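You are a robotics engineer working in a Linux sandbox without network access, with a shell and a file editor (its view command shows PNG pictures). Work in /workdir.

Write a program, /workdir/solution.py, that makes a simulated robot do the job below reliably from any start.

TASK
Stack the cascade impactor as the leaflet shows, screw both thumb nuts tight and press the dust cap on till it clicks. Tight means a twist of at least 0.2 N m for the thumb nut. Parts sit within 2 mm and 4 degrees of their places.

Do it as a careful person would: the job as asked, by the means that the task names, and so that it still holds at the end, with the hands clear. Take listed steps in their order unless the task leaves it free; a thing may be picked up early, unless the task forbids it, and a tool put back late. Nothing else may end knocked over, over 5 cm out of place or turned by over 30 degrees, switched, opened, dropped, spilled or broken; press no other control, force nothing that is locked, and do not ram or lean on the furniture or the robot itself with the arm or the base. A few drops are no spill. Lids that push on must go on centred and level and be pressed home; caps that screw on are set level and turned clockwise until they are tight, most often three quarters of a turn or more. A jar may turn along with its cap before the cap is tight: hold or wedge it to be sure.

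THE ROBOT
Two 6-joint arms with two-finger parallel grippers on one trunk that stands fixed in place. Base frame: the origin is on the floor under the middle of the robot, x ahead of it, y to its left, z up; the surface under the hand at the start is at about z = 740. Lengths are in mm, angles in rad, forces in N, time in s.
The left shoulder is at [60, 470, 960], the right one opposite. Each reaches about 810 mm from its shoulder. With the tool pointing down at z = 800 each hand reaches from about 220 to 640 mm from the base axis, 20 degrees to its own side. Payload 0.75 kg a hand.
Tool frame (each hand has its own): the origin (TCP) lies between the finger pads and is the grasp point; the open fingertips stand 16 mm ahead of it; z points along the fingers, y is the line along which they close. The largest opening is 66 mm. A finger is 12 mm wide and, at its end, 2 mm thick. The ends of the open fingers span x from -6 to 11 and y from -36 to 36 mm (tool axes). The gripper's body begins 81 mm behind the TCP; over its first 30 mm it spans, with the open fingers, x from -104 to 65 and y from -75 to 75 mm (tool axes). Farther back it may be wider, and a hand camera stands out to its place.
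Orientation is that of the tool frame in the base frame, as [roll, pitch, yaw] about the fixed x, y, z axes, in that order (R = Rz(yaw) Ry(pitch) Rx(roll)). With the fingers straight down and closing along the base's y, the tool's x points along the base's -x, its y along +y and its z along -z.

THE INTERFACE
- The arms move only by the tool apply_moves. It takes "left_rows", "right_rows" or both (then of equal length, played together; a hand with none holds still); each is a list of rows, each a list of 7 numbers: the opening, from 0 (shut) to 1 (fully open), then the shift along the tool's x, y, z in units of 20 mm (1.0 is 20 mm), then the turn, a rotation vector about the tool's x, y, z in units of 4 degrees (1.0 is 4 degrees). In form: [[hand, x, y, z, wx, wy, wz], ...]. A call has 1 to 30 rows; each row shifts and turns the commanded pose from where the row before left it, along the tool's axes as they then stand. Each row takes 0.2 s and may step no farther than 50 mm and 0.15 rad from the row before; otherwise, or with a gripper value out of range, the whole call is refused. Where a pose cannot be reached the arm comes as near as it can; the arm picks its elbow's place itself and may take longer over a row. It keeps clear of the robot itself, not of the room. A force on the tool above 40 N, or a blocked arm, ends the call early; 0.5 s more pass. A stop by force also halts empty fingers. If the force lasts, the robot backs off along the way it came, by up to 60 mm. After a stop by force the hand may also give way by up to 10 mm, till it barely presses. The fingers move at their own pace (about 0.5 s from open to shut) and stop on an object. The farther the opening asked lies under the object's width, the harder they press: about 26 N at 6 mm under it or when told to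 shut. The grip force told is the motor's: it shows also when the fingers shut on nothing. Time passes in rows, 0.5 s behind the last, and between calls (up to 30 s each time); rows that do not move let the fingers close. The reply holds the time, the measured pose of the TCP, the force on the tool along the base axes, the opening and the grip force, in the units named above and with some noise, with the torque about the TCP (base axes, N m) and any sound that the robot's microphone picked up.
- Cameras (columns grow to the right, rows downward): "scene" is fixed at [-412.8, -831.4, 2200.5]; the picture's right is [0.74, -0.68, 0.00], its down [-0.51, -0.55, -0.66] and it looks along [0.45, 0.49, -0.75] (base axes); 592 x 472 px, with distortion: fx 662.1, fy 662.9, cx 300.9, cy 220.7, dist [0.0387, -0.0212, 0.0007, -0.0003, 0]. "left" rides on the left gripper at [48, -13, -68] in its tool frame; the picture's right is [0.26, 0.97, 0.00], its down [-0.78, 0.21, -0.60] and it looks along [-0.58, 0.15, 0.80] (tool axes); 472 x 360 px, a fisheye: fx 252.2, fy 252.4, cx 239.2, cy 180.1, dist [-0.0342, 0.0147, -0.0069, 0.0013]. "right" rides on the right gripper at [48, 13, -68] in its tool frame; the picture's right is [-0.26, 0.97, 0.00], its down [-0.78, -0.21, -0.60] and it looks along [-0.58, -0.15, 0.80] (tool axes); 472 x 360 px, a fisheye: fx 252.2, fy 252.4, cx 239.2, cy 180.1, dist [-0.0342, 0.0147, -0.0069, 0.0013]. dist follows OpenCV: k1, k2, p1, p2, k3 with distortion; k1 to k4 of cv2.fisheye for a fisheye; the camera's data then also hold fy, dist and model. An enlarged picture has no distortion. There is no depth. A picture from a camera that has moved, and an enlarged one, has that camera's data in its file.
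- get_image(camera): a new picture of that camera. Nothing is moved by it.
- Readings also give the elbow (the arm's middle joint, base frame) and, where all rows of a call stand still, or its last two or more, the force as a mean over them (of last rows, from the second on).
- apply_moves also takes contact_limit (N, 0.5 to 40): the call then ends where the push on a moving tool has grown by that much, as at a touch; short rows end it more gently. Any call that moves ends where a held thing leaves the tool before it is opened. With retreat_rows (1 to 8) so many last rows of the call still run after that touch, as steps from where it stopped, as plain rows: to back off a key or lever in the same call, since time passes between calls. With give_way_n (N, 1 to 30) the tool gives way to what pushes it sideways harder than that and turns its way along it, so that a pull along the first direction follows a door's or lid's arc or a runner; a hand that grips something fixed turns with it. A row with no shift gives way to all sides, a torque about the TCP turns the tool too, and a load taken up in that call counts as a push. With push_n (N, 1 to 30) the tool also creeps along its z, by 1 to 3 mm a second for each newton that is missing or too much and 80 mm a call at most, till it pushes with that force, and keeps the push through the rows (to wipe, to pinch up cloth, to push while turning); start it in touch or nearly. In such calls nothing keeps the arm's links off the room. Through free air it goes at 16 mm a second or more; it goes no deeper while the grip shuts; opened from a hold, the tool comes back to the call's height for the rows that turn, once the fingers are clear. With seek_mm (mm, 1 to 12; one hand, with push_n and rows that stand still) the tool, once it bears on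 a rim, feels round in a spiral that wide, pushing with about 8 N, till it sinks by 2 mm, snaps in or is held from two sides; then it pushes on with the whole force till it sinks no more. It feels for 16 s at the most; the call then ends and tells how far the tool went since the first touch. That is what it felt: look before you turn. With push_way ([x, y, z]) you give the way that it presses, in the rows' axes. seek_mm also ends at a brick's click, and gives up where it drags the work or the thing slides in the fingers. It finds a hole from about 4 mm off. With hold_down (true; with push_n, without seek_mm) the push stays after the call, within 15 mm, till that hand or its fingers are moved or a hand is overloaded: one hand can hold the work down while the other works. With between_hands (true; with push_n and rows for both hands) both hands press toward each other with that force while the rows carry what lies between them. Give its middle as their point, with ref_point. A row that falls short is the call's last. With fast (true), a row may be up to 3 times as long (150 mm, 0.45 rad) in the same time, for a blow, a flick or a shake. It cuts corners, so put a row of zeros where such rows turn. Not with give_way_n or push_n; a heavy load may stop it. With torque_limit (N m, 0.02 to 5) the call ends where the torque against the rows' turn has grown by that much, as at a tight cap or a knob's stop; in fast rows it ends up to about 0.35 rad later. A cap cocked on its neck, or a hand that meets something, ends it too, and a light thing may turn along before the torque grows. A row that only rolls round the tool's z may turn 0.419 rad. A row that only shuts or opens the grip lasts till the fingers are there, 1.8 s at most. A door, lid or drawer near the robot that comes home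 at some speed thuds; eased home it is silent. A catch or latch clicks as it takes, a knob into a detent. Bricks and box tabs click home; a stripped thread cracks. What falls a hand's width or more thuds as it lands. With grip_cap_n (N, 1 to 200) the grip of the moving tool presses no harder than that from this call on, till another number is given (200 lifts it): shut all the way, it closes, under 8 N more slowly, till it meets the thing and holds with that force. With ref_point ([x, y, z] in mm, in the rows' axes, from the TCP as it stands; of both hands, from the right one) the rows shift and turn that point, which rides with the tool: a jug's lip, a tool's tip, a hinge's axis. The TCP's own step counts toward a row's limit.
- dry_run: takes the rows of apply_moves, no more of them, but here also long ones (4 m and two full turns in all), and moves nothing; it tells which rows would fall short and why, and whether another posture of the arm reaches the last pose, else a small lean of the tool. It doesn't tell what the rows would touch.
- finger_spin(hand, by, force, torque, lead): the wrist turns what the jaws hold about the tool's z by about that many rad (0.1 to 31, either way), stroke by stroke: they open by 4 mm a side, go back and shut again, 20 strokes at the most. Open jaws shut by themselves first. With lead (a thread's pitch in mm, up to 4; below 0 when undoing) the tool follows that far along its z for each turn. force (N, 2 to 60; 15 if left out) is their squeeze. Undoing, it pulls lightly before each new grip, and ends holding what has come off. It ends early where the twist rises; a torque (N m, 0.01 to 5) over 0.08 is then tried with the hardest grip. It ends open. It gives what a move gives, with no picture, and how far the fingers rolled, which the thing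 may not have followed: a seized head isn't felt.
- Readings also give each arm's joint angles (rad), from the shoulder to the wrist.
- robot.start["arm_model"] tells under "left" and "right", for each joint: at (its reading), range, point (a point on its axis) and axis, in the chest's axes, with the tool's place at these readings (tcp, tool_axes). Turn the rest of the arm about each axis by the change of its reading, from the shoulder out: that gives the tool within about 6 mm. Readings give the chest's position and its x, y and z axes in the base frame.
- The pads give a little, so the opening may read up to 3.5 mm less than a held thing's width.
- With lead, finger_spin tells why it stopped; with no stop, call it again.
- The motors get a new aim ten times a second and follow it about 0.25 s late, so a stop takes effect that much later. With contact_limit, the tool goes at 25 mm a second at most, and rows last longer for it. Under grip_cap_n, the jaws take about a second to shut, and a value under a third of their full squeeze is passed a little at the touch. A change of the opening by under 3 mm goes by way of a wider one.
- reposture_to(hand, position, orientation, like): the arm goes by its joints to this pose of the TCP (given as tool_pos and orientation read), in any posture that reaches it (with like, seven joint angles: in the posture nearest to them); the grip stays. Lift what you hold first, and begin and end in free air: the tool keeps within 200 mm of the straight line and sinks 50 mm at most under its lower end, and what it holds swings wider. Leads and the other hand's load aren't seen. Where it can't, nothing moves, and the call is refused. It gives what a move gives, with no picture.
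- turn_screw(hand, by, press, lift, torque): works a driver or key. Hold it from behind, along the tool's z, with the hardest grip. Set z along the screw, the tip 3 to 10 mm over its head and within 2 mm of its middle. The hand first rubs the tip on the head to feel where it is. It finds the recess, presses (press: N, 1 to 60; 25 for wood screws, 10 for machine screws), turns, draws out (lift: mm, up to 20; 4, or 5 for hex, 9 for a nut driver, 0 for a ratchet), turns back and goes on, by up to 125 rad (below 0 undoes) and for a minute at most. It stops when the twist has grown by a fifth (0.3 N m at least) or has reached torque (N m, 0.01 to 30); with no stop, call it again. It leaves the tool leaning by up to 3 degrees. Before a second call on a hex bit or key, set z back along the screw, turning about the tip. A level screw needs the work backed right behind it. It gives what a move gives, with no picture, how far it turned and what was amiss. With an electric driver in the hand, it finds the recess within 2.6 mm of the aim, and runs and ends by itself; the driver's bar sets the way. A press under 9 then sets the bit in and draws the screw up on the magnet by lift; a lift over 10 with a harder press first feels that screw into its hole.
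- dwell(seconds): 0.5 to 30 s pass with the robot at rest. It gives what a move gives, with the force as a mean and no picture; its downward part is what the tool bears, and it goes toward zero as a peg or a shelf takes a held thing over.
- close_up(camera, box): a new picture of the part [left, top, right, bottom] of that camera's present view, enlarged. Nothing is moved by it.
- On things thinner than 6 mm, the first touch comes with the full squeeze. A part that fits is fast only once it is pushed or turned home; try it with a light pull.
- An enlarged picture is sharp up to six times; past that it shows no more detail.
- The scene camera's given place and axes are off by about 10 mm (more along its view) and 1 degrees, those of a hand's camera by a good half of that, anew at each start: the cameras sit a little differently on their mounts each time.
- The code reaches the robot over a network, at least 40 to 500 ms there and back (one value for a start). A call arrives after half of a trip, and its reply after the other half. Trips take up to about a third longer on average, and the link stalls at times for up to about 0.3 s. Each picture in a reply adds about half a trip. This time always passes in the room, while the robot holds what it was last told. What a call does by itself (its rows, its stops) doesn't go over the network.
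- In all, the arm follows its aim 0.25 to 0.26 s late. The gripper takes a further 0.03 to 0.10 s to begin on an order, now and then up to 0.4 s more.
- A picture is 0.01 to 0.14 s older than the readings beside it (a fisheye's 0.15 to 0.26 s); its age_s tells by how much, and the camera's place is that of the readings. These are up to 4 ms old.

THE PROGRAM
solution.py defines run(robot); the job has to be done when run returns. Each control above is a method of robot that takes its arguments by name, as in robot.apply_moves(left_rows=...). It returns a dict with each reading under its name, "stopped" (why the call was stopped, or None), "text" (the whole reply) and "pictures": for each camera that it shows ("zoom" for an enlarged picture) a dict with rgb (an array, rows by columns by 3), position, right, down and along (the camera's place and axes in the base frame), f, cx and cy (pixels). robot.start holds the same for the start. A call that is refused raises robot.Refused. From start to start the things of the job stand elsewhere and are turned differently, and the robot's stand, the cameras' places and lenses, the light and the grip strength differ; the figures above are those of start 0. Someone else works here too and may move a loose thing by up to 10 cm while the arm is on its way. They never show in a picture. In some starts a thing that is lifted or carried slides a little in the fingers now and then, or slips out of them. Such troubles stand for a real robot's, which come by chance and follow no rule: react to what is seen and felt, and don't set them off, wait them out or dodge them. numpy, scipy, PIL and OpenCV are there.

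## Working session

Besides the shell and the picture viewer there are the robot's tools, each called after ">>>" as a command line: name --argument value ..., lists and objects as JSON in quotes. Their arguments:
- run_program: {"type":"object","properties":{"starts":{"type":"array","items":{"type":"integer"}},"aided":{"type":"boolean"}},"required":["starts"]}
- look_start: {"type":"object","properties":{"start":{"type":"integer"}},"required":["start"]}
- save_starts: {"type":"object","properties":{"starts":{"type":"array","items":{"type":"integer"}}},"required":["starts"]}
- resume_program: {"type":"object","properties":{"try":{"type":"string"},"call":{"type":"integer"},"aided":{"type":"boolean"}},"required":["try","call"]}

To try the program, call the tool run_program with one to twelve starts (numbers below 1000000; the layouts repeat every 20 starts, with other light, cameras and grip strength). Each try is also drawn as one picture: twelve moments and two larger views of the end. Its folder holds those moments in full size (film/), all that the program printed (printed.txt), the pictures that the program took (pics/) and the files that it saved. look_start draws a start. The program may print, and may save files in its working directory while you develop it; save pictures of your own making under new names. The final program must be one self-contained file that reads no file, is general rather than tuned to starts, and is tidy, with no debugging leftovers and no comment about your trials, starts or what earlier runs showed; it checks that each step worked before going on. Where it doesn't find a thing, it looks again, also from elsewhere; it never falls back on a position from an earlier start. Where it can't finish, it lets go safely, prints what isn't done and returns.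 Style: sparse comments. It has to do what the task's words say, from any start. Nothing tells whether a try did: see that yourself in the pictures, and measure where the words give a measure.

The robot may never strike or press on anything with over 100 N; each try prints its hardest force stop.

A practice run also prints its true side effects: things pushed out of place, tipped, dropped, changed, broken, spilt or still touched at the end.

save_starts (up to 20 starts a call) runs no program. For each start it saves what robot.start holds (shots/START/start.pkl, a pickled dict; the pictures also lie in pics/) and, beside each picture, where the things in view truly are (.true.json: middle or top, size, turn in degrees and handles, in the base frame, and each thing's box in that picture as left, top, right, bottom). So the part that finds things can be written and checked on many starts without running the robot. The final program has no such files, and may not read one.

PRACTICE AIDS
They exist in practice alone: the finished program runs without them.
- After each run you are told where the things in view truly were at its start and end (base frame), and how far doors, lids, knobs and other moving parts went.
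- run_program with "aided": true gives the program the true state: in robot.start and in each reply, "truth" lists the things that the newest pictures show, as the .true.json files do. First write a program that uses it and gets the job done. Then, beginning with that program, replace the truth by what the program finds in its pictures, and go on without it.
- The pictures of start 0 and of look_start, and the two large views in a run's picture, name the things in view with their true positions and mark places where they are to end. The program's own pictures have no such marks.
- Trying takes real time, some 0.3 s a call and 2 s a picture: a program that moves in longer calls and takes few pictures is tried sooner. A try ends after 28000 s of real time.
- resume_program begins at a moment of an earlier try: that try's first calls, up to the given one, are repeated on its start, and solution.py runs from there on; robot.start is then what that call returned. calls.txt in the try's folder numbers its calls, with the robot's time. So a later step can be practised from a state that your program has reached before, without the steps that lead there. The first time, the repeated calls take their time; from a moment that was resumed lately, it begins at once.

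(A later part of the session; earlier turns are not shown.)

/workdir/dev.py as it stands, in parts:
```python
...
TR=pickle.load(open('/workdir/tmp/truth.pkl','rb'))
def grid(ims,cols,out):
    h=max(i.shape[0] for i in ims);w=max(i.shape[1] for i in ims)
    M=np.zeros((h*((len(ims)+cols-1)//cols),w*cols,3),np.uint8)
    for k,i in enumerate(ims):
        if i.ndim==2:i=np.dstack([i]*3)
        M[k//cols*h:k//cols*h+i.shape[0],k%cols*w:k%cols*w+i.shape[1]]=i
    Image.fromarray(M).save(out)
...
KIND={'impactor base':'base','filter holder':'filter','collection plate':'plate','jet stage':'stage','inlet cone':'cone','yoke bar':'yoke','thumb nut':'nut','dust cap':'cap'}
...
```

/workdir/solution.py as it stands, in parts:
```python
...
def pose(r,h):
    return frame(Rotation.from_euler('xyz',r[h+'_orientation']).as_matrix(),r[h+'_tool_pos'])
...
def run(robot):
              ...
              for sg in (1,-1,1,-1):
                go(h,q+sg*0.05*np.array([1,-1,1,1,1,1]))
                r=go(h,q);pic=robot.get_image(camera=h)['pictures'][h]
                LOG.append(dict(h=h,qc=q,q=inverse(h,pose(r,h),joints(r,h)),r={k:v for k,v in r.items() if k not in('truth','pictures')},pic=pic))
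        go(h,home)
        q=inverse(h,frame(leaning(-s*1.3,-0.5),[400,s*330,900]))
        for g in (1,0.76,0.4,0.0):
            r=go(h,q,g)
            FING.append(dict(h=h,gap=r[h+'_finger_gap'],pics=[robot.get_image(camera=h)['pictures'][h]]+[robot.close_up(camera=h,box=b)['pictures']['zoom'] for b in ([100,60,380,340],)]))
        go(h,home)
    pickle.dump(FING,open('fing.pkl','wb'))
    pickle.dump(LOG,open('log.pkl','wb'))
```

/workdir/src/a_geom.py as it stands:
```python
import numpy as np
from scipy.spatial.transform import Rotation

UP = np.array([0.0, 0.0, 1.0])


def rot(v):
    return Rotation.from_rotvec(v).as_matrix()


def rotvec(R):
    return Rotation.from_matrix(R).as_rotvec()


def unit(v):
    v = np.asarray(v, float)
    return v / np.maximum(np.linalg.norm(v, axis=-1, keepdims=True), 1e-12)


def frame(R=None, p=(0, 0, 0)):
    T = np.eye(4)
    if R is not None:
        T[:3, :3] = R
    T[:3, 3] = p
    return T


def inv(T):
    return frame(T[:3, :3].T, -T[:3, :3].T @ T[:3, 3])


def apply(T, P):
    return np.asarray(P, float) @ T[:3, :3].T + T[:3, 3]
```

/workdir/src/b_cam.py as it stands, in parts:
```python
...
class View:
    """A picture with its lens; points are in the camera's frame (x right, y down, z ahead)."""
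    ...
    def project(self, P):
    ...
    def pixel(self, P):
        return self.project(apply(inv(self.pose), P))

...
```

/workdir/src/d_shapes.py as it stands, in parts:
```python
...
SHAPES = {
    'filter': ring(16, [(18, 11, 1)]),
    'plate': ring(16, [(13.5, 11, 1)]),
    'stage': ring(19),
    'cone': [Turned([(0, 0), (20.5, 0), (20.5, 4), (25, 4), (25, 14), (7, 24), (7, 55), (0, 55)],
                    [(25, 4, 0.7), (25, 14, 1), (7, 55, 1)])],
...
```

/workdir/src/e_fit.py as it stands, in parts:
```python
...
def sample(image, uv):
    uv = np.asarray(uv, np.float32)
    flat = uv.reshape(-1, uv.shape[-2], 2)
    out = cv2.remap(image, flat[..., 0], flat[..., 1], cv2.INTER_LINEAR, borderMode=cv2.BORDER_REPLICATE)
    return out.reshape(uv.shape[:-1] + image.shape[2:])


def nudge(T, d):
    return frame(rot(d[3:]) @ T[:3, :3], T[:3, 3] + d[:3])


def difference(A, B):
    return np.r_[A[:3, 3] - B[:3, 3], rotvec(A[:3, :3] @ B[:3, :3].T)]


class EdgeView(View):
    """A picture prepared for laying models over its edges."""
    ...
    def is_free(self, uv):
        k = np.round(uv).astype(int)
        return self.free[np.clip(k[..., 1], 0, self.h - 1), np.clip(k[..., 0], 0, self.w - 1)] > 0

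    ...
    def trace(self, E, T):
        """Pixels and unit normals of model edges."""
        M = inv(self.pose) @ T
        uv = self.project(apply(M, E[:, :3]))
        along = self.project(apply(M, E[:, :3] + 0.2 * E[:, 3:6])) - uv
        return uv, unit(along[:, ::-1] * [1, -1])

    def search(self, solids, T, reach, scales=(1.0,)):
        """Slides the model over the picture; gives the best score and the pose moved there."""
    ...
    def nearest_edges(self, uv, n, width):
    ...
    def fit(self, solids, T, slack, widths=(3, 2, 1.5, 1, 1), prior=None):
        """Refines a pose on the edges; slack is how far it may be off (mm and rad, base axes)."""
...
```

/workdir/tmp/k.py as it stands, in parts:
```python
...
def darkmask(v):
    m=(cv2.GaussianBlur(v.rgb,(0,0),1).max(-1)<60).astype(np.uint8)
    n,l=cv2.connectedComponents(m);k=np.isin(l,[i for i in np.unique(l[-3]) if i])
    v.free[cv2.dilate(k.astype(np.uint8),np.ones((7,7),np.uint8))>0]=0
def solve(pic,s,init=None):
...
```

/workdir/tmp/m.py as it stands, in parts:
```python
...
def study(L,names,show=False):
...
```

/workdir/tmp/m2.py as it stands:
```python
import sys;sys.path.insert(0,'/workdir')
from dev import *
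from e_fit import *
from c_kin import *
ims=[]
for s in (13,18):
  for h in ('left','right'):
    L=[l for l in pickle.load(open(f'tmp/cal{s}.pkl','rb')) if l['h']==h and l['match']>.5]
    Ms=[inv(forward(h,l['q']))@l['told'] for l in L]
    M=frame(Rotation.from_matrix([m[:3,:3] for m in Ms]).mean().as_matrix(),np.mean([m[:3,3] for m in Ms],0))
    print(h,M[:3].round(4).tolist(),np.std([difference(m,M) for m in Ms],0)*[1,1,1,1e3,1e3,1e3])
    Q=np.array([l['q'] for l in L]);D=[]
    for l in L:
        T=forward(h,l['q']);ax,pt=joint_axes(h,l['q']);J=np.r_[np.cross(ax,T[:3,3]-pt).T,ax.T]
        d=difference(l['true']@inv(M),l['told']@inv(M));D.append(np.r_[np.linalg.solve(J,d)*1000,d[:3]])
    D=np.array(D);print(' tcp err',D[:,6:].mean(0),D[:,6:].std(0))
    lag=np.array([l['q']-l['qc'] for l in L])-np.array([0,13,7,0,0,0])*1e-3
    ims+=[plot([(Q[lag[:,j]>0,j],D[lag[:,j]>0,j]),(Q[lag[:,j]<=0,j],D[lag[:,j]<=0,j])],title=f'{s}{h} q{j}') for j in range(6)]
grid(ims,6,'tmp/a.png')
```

>>> run_program --starts '[13,18]' --aided true

```text
start 13: the program ran to its end; ended at 226 s after 166 calls; force stops 0; side effects: none; picture: runs/005_start13/film.png
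truly, at the start (base frame, mm): impactor base middle [410.0, 20.0, 834.0], turned -90.0 degrees; filter holder middle [447.0, -222.0, 748.0], turned 15.0 degrees; collection plate middle [335.0, -272.0, 748.0], turned 35.0 degrees; jet stage middle [529.0, 314.0, 749.0], turned -139.0 degrees; collection plate middle [418.0, 238.0, 748.0], turned -135.0 degrees; jet stage middle [285.0, -121.0, 749.0], turned 81.0 degrees; collection plate middle [391.0, 157.0, 748.0], turned 6.0 degrees; jet stage middle [282.0, 240.0, 749.0], turned 23.0 degrees; collection plate middle [369.0, 333.0, 748.0], turned -74.0 degrees; jet stage middle [440.0, -105.0, 749.0], turned 164.0 degrees; inlet cone middle [462.0, 154.0, 767.0], turned -99.0 degrees; yoke bar middle [292.0, 11.0, 744.0], turned -59.0 degrees; thumb nut middle [488.0, -11.0, 747.0], turned -38.0 degrees; thumb nut middle [380.0, -134.0, 747.0], turned 88.0 degrees; dust cap middle [313.0, -346.0, 748.0], turned -77.0 degrees; leaflet middle [583.0, 20.0, 888.0], turned -90.0 degrees
truly, at the end (base frame, mm): impactor base middle [410.0, 20.0, 834.0], turned -90.0 degrees; filter holder middle [447.0, -222.0, 748.0], turned 15.0 degrees; collection plate middle [335.0, -272.0, 748.0], turned 35.0 degrees; jet stage middle [529.0, 314.0, 749.0], turned -139.0 degrees; collection plate middle [418.0, 238.0, 748.0], turned -135.0 degrees; jet stage middle [285.0, -121.0, 749.0], turned 81.0 degrees; collection plate middle [391.0, 157.0, 748.0], turned 6.0 degrees; jet stage middle [282.0, 240.0, 749.0], turned 23.0 degrees; collection plate middle [369.0, 333.0, 748.0], turned -74.0 degrees; jet stage middle [440.0, -105.0, 749.0], turned 164.0 degrees; inlet cone middle [462.0, 154.0, 767.0], turned -99.0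 degrees; yoke bar middle [292.0, 11.0, 744.0], turned -59.0 degrees; thumb nut middle [488.0, -11.0, 747.0], turned -38.0 degrees; thumb nut middle [380.0, -134.0, 747.0], turned 88.0 degrees; dust cap middle [313.0, -346.0, 748.0], turned -77.0 degrees

start 18: the program ran to its end; ended at 231 s after 166 calls; force stops 0; side effects: none; picture: runs/005_start18/film.png
truly, at the start (base frame, mm): impactor base middle [517.0, 1.0, 834.0], turned -87.0 degrees; filter holder middle [451.0, -358.0, 748.0], turned 164.0 degrees; collection plate middle [529.0, -340.0, 748.0], turned -18.0 degrees; jet stage middle [538.0, 128.0, 749.0], turned -36.0 degrees; collection plate middle [539.0, 393.0, 748.0], turned -98.0 degrees; jet stage middle [473.0, -122.0, 749.0], turned -44.0 degrees; collection plate middle [371.0, 168.0, 748.0], turned 81.0 degrees; jet stage middle [358.0, 309.0, 749.0], turned 90.0 degrees; collection plate middle [452.0, 215.0, 748.0], turned 15.0 degrees; jet stage middle [563.0, -190.0, 749.0], turned 58.0 degrees; inlet cone middle [578.0, 309.0, 767.0], turned -175.0 degrees; yoke bar middle [394.0, 48.0, 744.0], turned -111.0 degrees; thumb nut middle [361.0, -152.0, 747.0], turned 155.0 degrees; thumb nut middle [340.0, -285.0, 747.0], turned 158.0 degrees; dust cap middle [454.0, -198.0, 748.0], turned -89.0 degrees; leaflet middle [683.0, 20.0, 888.0], turned -90.0 degrees
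truly, at the end (base frame, mm): impactor base middle [517.0, 1.0, 834.0], turned -87.0 degrees; filter holder middle [451.0, -358.0, 748.0], turned 164.0 degrees; collection plate middle [529.0, -340.0, 748.0], turned -18.0 degrees; jet stage middle [538.0, 128.0, 749.0], turned -36.0 degrees; collection plate middle [539.0, 393.0, 748.0], turned -98.0 degrees; jet stage middle [473.0, -122.0, 749.0], turned -44.0 degrees; collection plate middle [371.0, 168.0, 748.0], turned 81.0 degrees; jet stage middle [358.0, 309.0, 749.0], turned 90.0 degrees; collection plate middle [452.0, 215.0, 748.0], turned 15.0 degrees; jet stage middle [563.0, -190.0, 749.0], turned 58.0 degrees; inlet cone middle [578.0, 309.0, 767.0], turned -175.0 degrees; yoke bar middle [394.0, 48.0, 744.0], turned -111.0 degrees; thumb nut middle [361.0, -152.0, 747.0], turned 155.0 degrees; thumb nut middle [340.0, -285.0, 747.0], turned 158.0 degrees; dust cap middle [454.0, -198.0, 748.0], turned -89.0 degrees; impinger head middle [364.0, 770.0, 803.0], turned 90.0 degrees
```

```bash
cd /workdir; export OMP_NUM_THREADS=1; sed -i 's/004_start/005_start/; s/if s==13:print/if 0:print/' tmp/k.py; (python3 tmp/k.py 13 & python3 tmp/k.py 18; wait); python3 tmp/m.py | grep -v '^    '; python3 tmp/m2.py
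```

```text
[30, 29, 30, 30]
['1.22/2.3mm/0.42', '0.79/1.2mm/0.26', '1.79/3.4mm/0.53', '1.26/2.8mm/0.48'] off mount
['1.14/2.3mm/0.42', '0.75/1.2mm/0.25', '1.61/3.1mm/0.48', '1.24/2.8mm/0.48'] off mount sag
['1.22/2.3mm/0.42', '0.79/1.2mm/0.26', '1.79/3.4mm/0.53', '1.26/2.8mm/0.48'] off mount tool
['0.96/2.2mm/0.43', '0.71/1.2mm/0.26', '1.07/2.8mm/0.46', '0.88/2.7mm/0.47'] off mount root
['0.96/2.2mm/0.43', '0.71/1.2mm/0.26', '1.08/2.8mm/0.46', '0.88/2.7mm/0.47'] off mount tool root
['1.10/2.3mm/0.42', '0.72/1.2mm/0.25', '1.47/2.9mm/0.48', '1.21/2.8mm/0.48'] off mount gain
['0.98/2.3mm/0.43', '0.72/1.2mm/0.25', '1.06/2.8mm/0.46', '0.87/2.6mm/0.46'] off mount tool root sag
['0.98/2.2mm/0.43', '0.73/1.2mm/0.25', '1.08/2.8mm/0.46', '0.89/2.6mm/0.47'] off mount tool root sag play
['0.99/2.3mm/0.43', '0.71/1.2mm/0.26', '1.06/2.9mm/0.45', '0.87/2.6mm/0.47'] off mount tool root sag gplay
['0.98/2.2mm/0.43', '0.71/1.2mm/0.25', '1.04/2.8mm/0.46', '0.86/2.6mm/0.47'] off mount tool root sag gain
['1.00/2.2mm/0.43', '0.76/1.2mm/0.25', '1.06/2.8mm/0.46', '0.87/2.7mm/0.47'] off mount tool root sag sin
['1.01/2.2mm/0.44', '0.79/1.2mm/0.25', '1.04/2.8mm/0.46', '0.90/2.7mm/0.47'] off mount tool root sag sin sin2
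['0.98/2.2mm/0.43', '0.70/1.2mm/0.25', '1.05/2.8mm/0.45', '0.88/2.6mm/0.47'] off mount tool root sag length
['1.13/2.3mm/0.42', '0.72/1.2mm/0.25', '1.46/3.0mm/0.48', '1.21/2.8mm/0.48'] off mount sag gain gplay play
['1.00/2.3mm/0.43', '0.73/1.2mm/0.25', '1.05/2.9mm/0.46', '0.90/2.6mm/0.47'] off mount tool root sag gain gplay play
1.00/2.3mm/0.43
0.73/1.2mm/0.25
1.05/2.9mm/0.46
0.90/2.6mm/0.47
left [[0.2553, -0.7761, -0.5766, 48.9658], [0.9669, 0.2052, 0.1519, -12.6939], [0.0004, -0.5963, 0.8027, -67.3716]] [0.26 0.22 0.17 0.61 0.55 0.6 ]
 tcp err [ 2.71 -5.99  4.63] [3.86 3.4  2.16]
right [[-0.2566, -0.7755, -0.5769, 47.5853], [0.9665, -0.2062, -0.1528, 12.4434], [-0.0005, -0.5967, 0.8024, -68.853]] [0.23 0.18 0.16 0.48 0.7  0.63]
 tcp err [-2.79 -1.17  3.79] [2.74 2.01 1.12]
left [[0.2548, -0.7757, -0.5774, 47.3692], [0.967, 0.2042, 0.1523, -12.9104], [-0.0002, -0.5972, 0.8021, -68.2367]] [0.25 0.18 0.11 0.73 0.75 0.56]
 tcp err [0.51 0.94 3.55] [3.46 3.35 2.41]
right [[-0.2568, -0.7756, -0.5766, 47.2311], [0.9665, -0.2055, -0.1541, 12.5491], [0.001, -0.5968, 0.8024, -68.5475]] [0.29 0.25 0.2  0.83 0.9  0.71]
 tcp err [-0.74  0.59 -6.16] [6.04 4.27 4.91]
```

View /workdir/tmp/a.png

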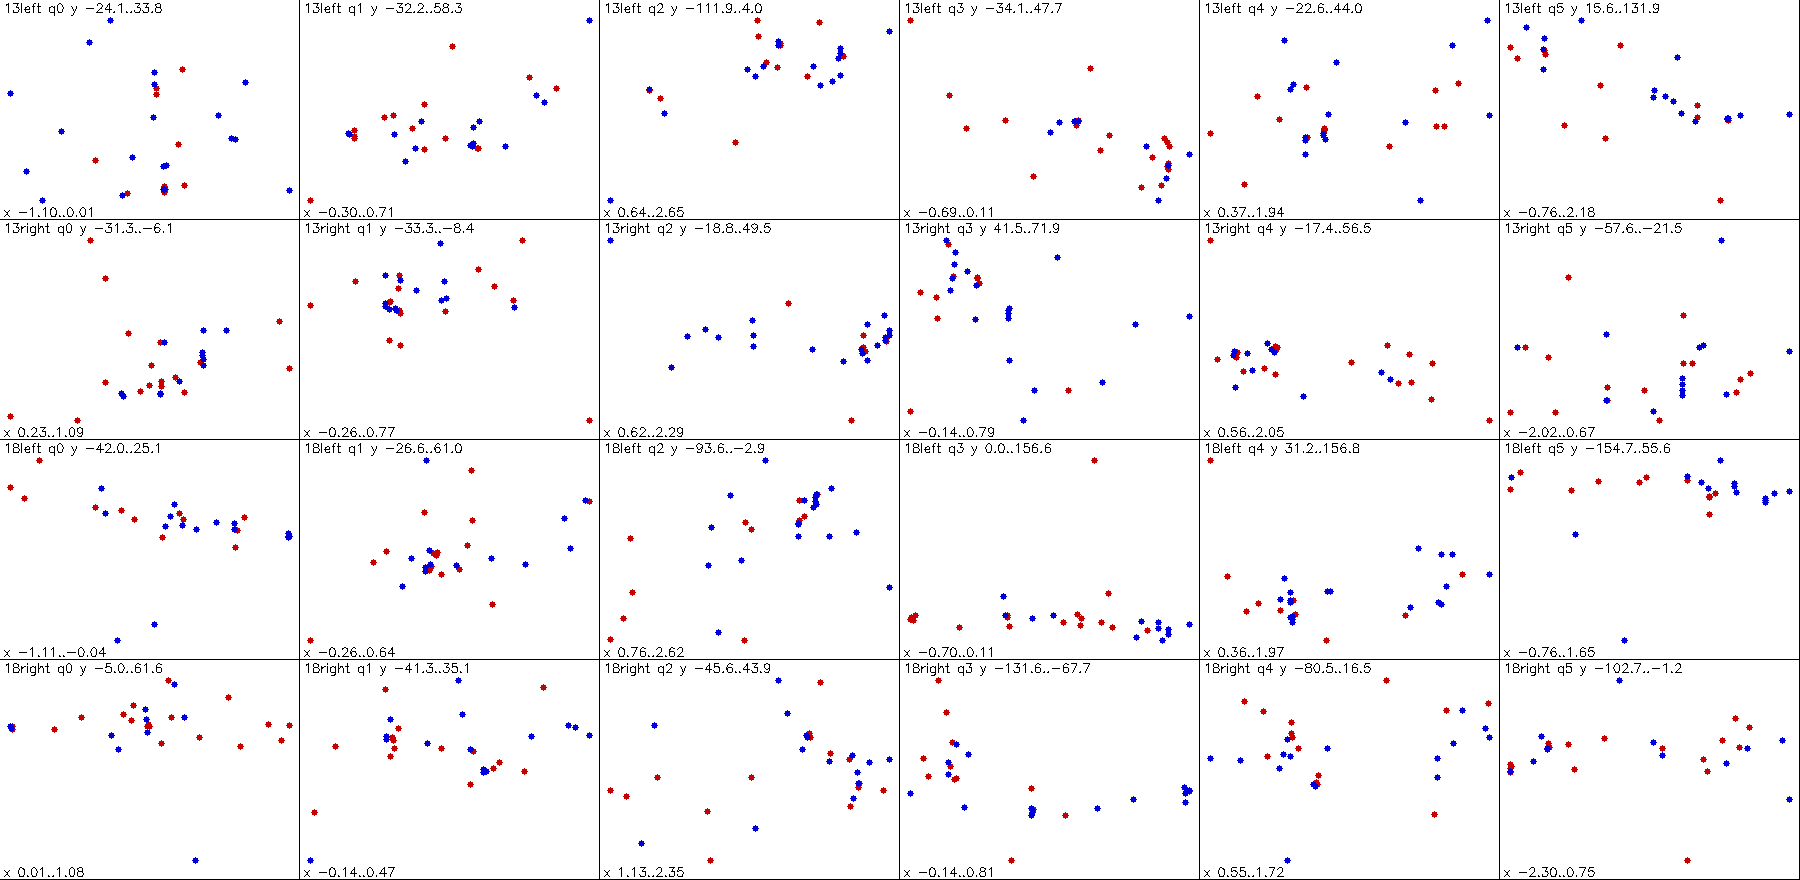

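```bash
cd /workdir; export OMP_NUM_THREADS=1
cat > tmp/f.py <<'E'
import sys;sys.path.insert(0,'/workdir')
from dev import *
from e_fit import *
from c_kin import *
def canon(v,f=330,n=640,flip=False):
    y,x=np.mgrid[:n,:n]
    uv=v.project(np.dstack([(x-n/2+.5)*(-1 if flip else 1),y-n/2+.5+60,f+0*x])).astype(np.float32)
    return cv2.remap(v.rgb,uv[...,0],uv[...,1],cv2.INTER_CUBIC)
ims=[]
for h in ('left','right'):
    A=[]
    for s in range(20):
        S=pickle.load(open(f'shots/{s}/start.pkl','rb'));v=View(S['pictures'][h])
        M=inv(frame(Rotation.from_euler('xyz',S[h+'_orientation']).as_matrix(),S[h+'_tool_pos']))@v.told
        if s<6 and h=='left':print(v.f,v.c,M[:3,3],M[:3,2])
        A.append(canon(v,flip=h=='left'))
    ims.append(np.clip(np.mean(A,0)*1.6,0,255).astype(np.uint8))
F=pickle.load(open('runs/005_start13/fing.pkl','rb'))
for f in F[4:]:
    im=(255*(canon(View(f['pics'][1]))/255.)**.55).astype(np.uint8)
    ims.append(im)
grid(ims,3,'tmp/a.png')
E
python3 tmp/f.py
```

```text
[252.2 252.4] [239.2 180.1] [ 47.56 -12.55 -68.45] [-0.58  0.15  0.8 ]
[252.2 252.4] [239.2 180.1] [ 47.37 -12.47 -68.27] [-0.58  0.15  0.8 ]
[252.2 252.4] [239.2 180.1] [ 48.13 -12.72 -68.14] [-0.58  0.15  0.8 ]
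[252.2 252.4] [239.2 180.1] [ 47.83 -12.94 -68.65] [-0.58  0.15  0.8 ]
[252.2 252.4] [239.2 180.1] [ 47.34 -12.29 -68.59] [-0.58  0.15  0.8 ]
[252.2 252.4] [239.2 180.1] [ 47.49 -13.15 -68.42] [-0.58  0.15  0.8 ]
```

View /workdir/tmp/a.png

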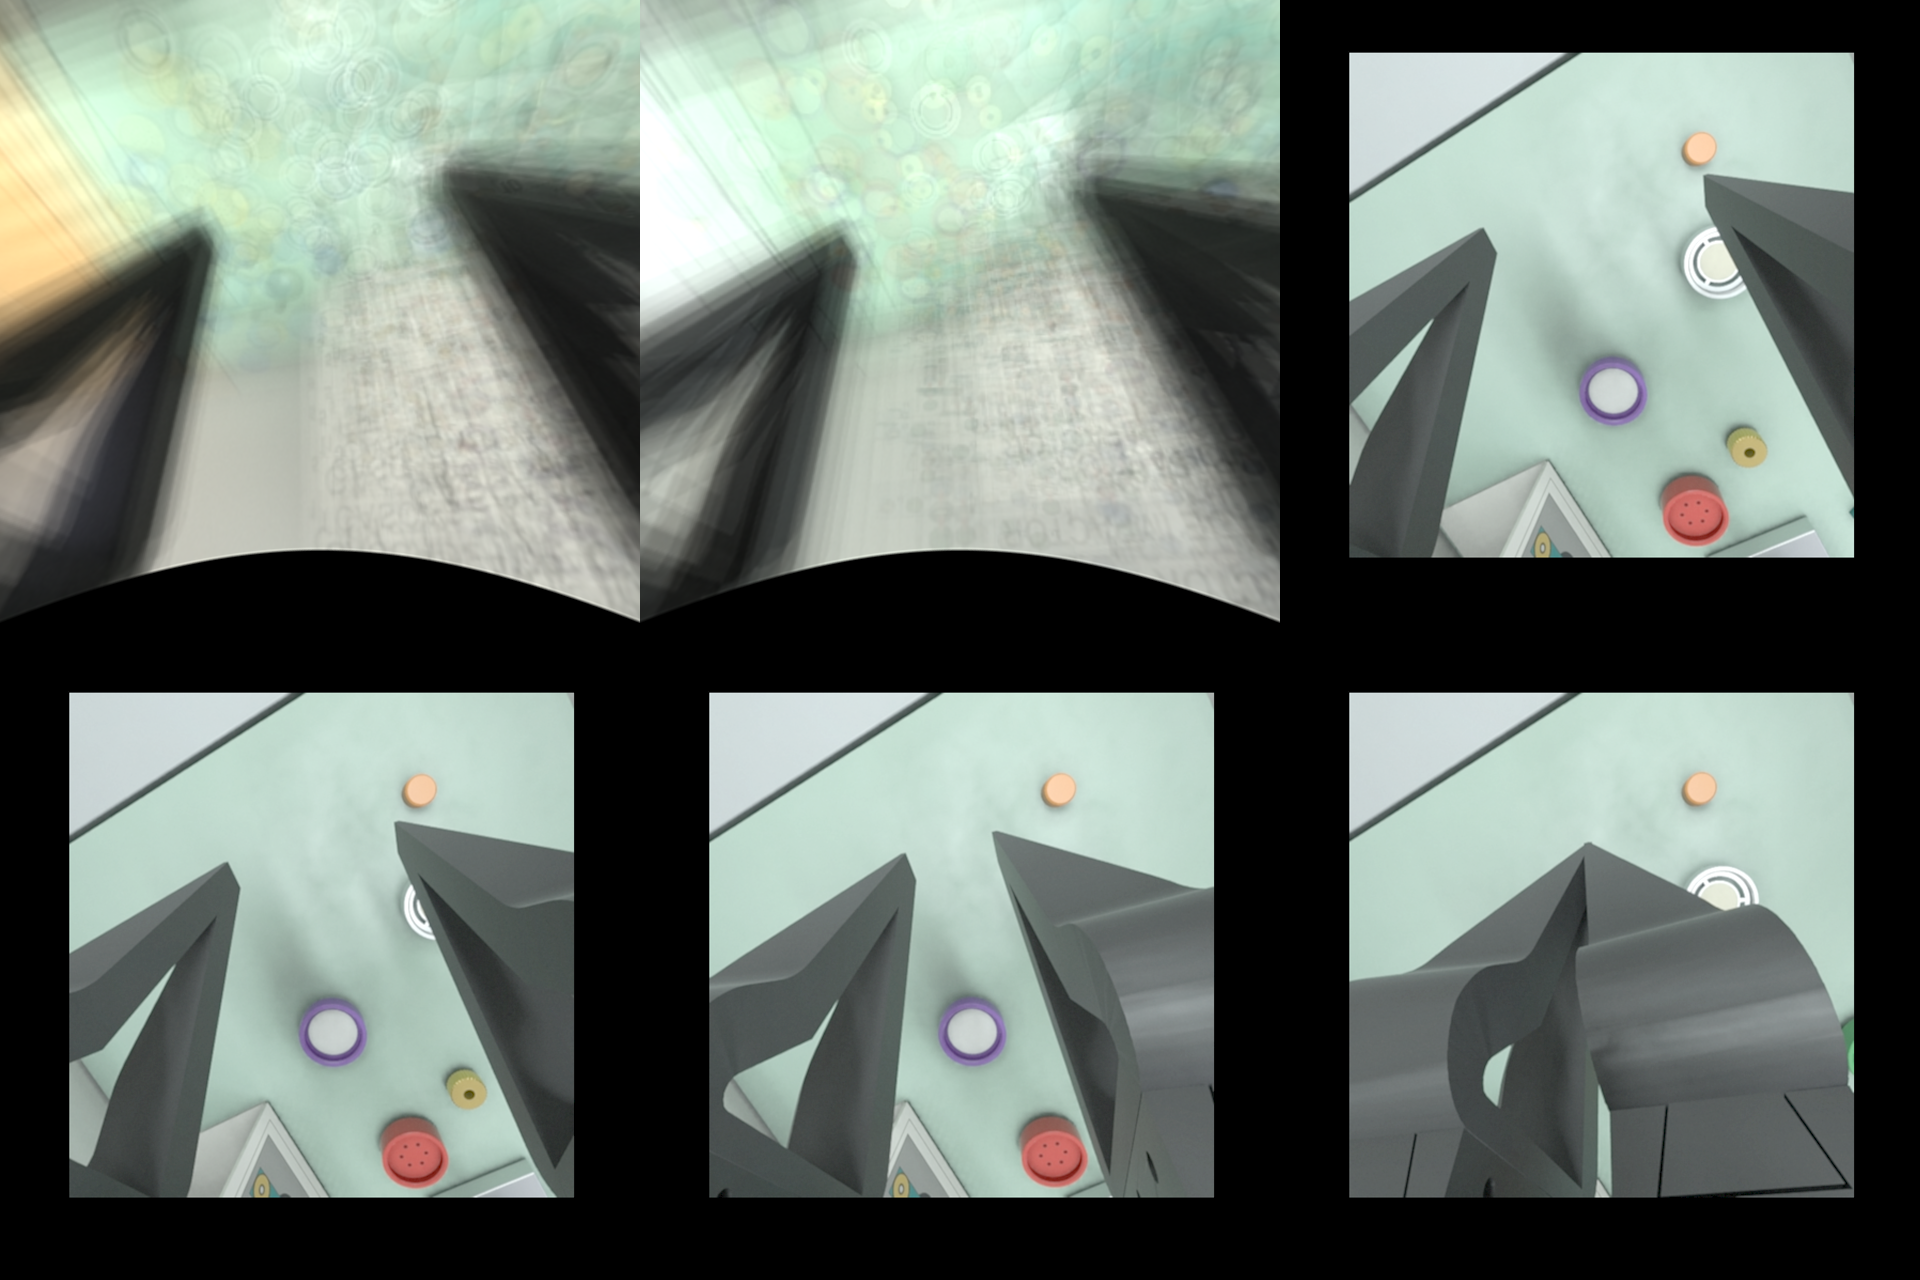

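```bash
cd /workdir; export OMP_NUM_THREADS=1; cat > tmp/f2.py <<'E'
import sys;sys.path.insert(0,'/workdir')
from dev import *
from e_fit import *
from c_kin import *
def nominal(h):
    s=1 if h=='right' else -1
    return frame(rot(rotvec(np.array([[-0.256*s,-0.7757,-0.577],[0.9667,-0.2053*s,-0.1528*s],[0,-0.5967,0.8024]]))),[47.7,12.65*s,-68.3])
class F:
    def __init__(s,p,gap):
        xa,xb,zt,t,xu,yu,xl,yl,y0=p
        s.E=np.vstack([np.c_[np.linspace(a,b,n+2)[1:-1]*[1,sg,1]+[0,sg*(gap/2+y0),0],np.tile(unit(np.subtract(b,a))*[1,sg,1],(n,1)),np.ones(n)] for sg in (1,-1) for a,b,n in (((xa,0,zt),(xb,0,zt),12),((xb,0,zt),(xu,yu,zt-45),25),((xa,t,zt),(xl,yl,zt-28),20))])
    def edges(s,eye):return s.E
    def hides(s,P,D,r):return np.zeros(len(P),bool)
p=np.array([5.8,-3.7,18.2,1.5,-20,4.3,15,14,0])
data=[]
for st in (13,18):
    Fg=pickle.load(open(f'runs/005_start{st}/fing.pkl','rb'))
    for h in ('left','right'):
        data.append([h,[(EdgeView(f['pics'][1]),f['gap']) for f in Fg if f['h']==h and f['gap']>20],None])
for d in data:
    v,g=d[1][0];v.pose=nominal(d[0])
    sc,T=v.search([F(p,g)],np.eye(4),45,(.9,.93,.96,1,1.03,1.06,1.1))
    f=v.fit([F(p,g)],T,[5]*3+[.01]*3,(8,6,4,3));d[2]=f.pose;print(sc,f.match,f.pose[:3,3])
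for it,wd in enumerate((12,10,8,6,4,3,2,2,1,1)):
    A=[];b=[]
    for k,(h,vs,T) in enumerate(data):
        for v,g in vs:
            v.pose=nominal(h)
            uv,n=v.trace(F(p,g).E,T);off,st=v.nearest_edges(uv,n,wd);w=np.sqrt(st*v.is_free(uv))/(1+(off/wd)**2)
            J=np.zeros((len(uv),9+24))
            for i in range(9):J[:,i]=((v.trace(F(p+.01*np.eye(9)[i],g).E,T)[0]-uv)*n).sum(1)*100
            for i in range(6):J[:,9+6*k+i]=((v.trace(F(p,g).E,nudge(T,1e-4*np.eye(6)[i]))[0]-uv)*n).sum(1)*1e4
            A.append(J*w[:,None]);b.append(off*w)
        J=np.zeros((6,33));S=np.array([3]*3+[.006]*3);J[:,9+6*k:15+6*k]=np.diag(1/S);A.append(J);b.append(-difference(T,np.eye(4))/S)
    x=np.linalg.lstsq(np.vstack(A),np.concatenate(b),rcond=None)[0];p=p+x[:9]
    for k,d in enumerate(data):d[2]=nudge(d[2],x[9+6*k:15+6*k])
print(p,np.concatenate(b).std(),[difference(d[2],np.eye(4))*[1,1,1,57,57,57] for d in data])
D=[]
for s in range(20):
    S=pickle.load(open(f'shots/{s}/start.pkl','rb'))
    for h in ('left','right'):
        v=EdgeView(S['pictures'][h]);v.pose=nominal(h);g=S[h+'_finger_gap']
        sc,T=v.search([F(p,g)],np.eye(4),36,np.arange(.86,1.15,.02))
        f=v.fit([F(p,g)],T,[5]*3+[.01]*3,(3,2,1,1),prior=np.eye(4));D.append([sc,f.match,*difference(f.pose,np.eye(4))*[1,1,1,57,57,57]])
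D=np.array(D);print(D.mean(0),D.std(0),D.min(0),D.max(0),sep='\n')
E
python3 tmp/f2.py
```

```text
0.6031029015256647 0.7832520365784392 [ 8.64 -1.35 -1.04]
0.7356371963233278 0.7846339757012293 [ 0.25 -1.94 -0.21]
0.6350421570895011 0.7809235499598995 [3.88 2.   0.48]
0.6807996515642133 0.7759442450506483 [ 0.7  -0.46 -5.73]
[  9.38  -0.37  16.56   2.   -16.39   4.52  15.17  14.3   -0.07] 0.18123868215762648 [array([ 5.26, -1.32,  0.73, -0.52, -0.04,  0.23]), array([-3.09, -1.98,  1.28,  0.14, -0.03,  0.34]), array([0.54, 2.12, 2.11, 0.22, 0.21, 0.11]), array([-2.69, -0.54, -4.11,  0.27, -0.14, -0.27])]
[ 0.9   0.95 -0.33 -0.6  -1.62  0.09  0.18  0.06]
[0.06 0.03 4.32 3.61 4.29 0.31 0.2  0.26]
[  0.73   0.87  -9.78  -8.99 -10.7   -0.77  -0.16  -0.5 ]
[0.97 0.99 8.77 6.73 8.41 0.73 0.55 0.67]
```

```bash
cd /workdir; export OMP_NUM_THREADS=1
cat > tmp/c.py <<'E'
import sys;sys.path.insert(0,'/workdir');sys.path.insert(0,'/workdir/tmp')
from k import *
out=[]
for s in range(int(sys.argv[1]),20,2):
    S=pickle.load(open(f'shots/{s}/start.pkl','rb'))
    for h in ('left','right'):
        v,f,G,c=solve(S['pictures'][h],s)
        out.append(dict(s=s,h=h,pic=S['pictures'][h],true=v.pose,match=f.match))
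pickle.dump(out,open(f'tmp/st{sys.argv[1]}.pkl','wb'))
E
(python3 tmp/c.py 0 & python3 tmp/c.py 1; wait)
cat > tmp/c2.py <<'E'
import sys;sys.path.insert(0,'/workdir');sys.path.insert(0,'/workdir/tmp')
from k import *
L=pickle.load(open('tmp/st0.pkl','rb'))+pickle.load(open('tmp/st1.pkl','rb'))
for s in (13,18): L+=[dict(l,s=s) for l in pickle.load(open(f'tmp/cal{s}.pkl','rb'))[::3]]
print(np.sort([l['match'] for l in L])[:8])
def lc(c):
    c=np.log(np.asarray(c,float)+6);return np.stack([c[...,0]-c[...,1],c[...,2]-c[...,1],c.max(-1)],-1)
D={};M=[]
a=np.linspace(0,6.28,24)
for l in L:
    if l['match']<.55:continue
    v=EdgeView(l['pic']);darkmask(v);v.pose=l['true']
    P=np.random.rand(3000,3)*[180,700,0]+[330,-380,740];uv=v.pixel(P);uv=uv[v.is_free(uv)]
    mm=lc(sample(v.rgb,uv));m=np.median(mm,0);M.append(m);D.setdefault('mat',[]).extend(np.percentile(mm-m,[15,85],axis=0))
    for i,t in enumerate(TR[l['s']]):
        k=KIND.get(t['name'])
        for nm,r,z in dict(filter=[('filter',23,16),('paper',10,11)],stage=[(f'stage{i}',17,14)],plate=[('disc',8,11),('rim',23.5,16)],nut=[('nut',9,15)],cap=[('cap',5,15)],cone=[('cone',17,18)],base=[('cup',12,31),('slab',38,10)],yoke=[('yoke',11,9)]).get(k,[]):
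            uv=v.pixel(np.c_[t['centre'][0]+r*np.cos(a),t['centre'][1]+r*np.sin(a),740+z+0*a])
            if v.is_free(uv).all() and np.linalg.norm(v.pose[:2,3]-t['centre'][:2])<300: D.setdefault(nm,[]).append(np.median(lc(sample(v.rgb,uv)),0)-m)
print('matabs',np.percentile(M,[0,50,100],axis=0).T.round(2).tolist())
for k in sorted(D): print(k,len(D[k]),*np.percentile(D[k],[0,8,50,92,100],axis=0).T)
E
python3 tmp/c2.py
```

```text
[0.53 0.55 0.55 0.55 0.56 0.57 0.57 0.58]
matabs [[-0.24, -0.17, -0.09], [-0.19, -0.12, -0.05], [4.65, 5.07, 5.27]]
cap 35 [0.52 0.6  0.66 0.75 0.75] [-0.86 -0.83 -0.55 -0.29 -0.21] [0.18 0.23 0.29 0.37 0.39]
cone 22 [0.1  0.11 0.12 0.14 0.14] [0.1  0.1  0.11 0.13 0.13] [-1.32 -1.3  -1.23 -1.1  -1.07]
cup 29 [0.03 0.06 0.13 0.14 0.16] [0.03 0.06 0.11 0.13 0.14] [-1.3  -1.25 -1.09 -0.76 -0.38]
disc 127 [0.16 0.18 0.19 0.2  0.2 ] [-0.05 -0.04 -0.03 -0.02 -0.02] [-0.12  0.05  0.18  0.28  0.34]
filter 20 [0.26 0.28 0.31 0.43 0.46] [0.39 0.43 0.5  0.68 0.71] [-0.31 -0.24 -0.13  0.01  0.11]
mat 156 [-0.03 -0.02  0.    0.13  0.2 ] [-0.03 -0.02  0.    0.08  0.1 ] [-0.43 -0.3  -0.03  0.13  0.2 ]
nut 53 [0.1  0.15 0.29 0.33 0.35] [-0.59 -0.56 -0.5  -0.06  0.08] [-0.21 -0.12  0.3   0.56  0.63]
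paper 22 [0.14 0.14 0.15 0.16 0.19] [0.08 0.08 0.09 0.09 0.1 ] [0.24 0.26 0.33 0.45 0.5 ]
rim 113 [0.08 0.09 0.12 0.14 0.19] [0.06 0.07 0.09 0.1  0.12] [-0.2  -0.12  0.15  0.43  0.51]
slab 26 [0.11 0.12 0.13 0.14 0.15] [0.08 0.08 0.1  0.11 0.11] [-0.42 -0.35 -0.16  0.19  0.25]
stage3 17 [-0.5  -0.49 -0.41 -0.19 -0.01] [0.39 0.58 0.69 0.71 0.72] [-0.13 -0.12 -0.03  0.11  0.16]
stage5 34 [-0.64 -0.62 -0.42 -0.08 -0.01] [-0.46 -0.45 -0.34 -0.07 -0.02] [-0.44 -0.38 -0.23  0.07  0.2 ]
stage7 25 [0.24 0.25 0.35 0.36 0.38] [-0.91 -0.87 -0.7  -0.2  -0.13] [-0.03  0.01  0.14  0.25  0.31]
stage9 29 [0.45 0.75 1.19 1.29 1.36] [0.   0.01 0.03 0.08 0.08] [-0.21 -0.16 -0.02  0.09  0.23]
yoke 38 [-0.83 -0.79 -0.58 -0.12 -0.09] [0.09 0.1  0.11 0.11 0.12] [-0.29 -0.23 -0.13  0.11  0.23]
```

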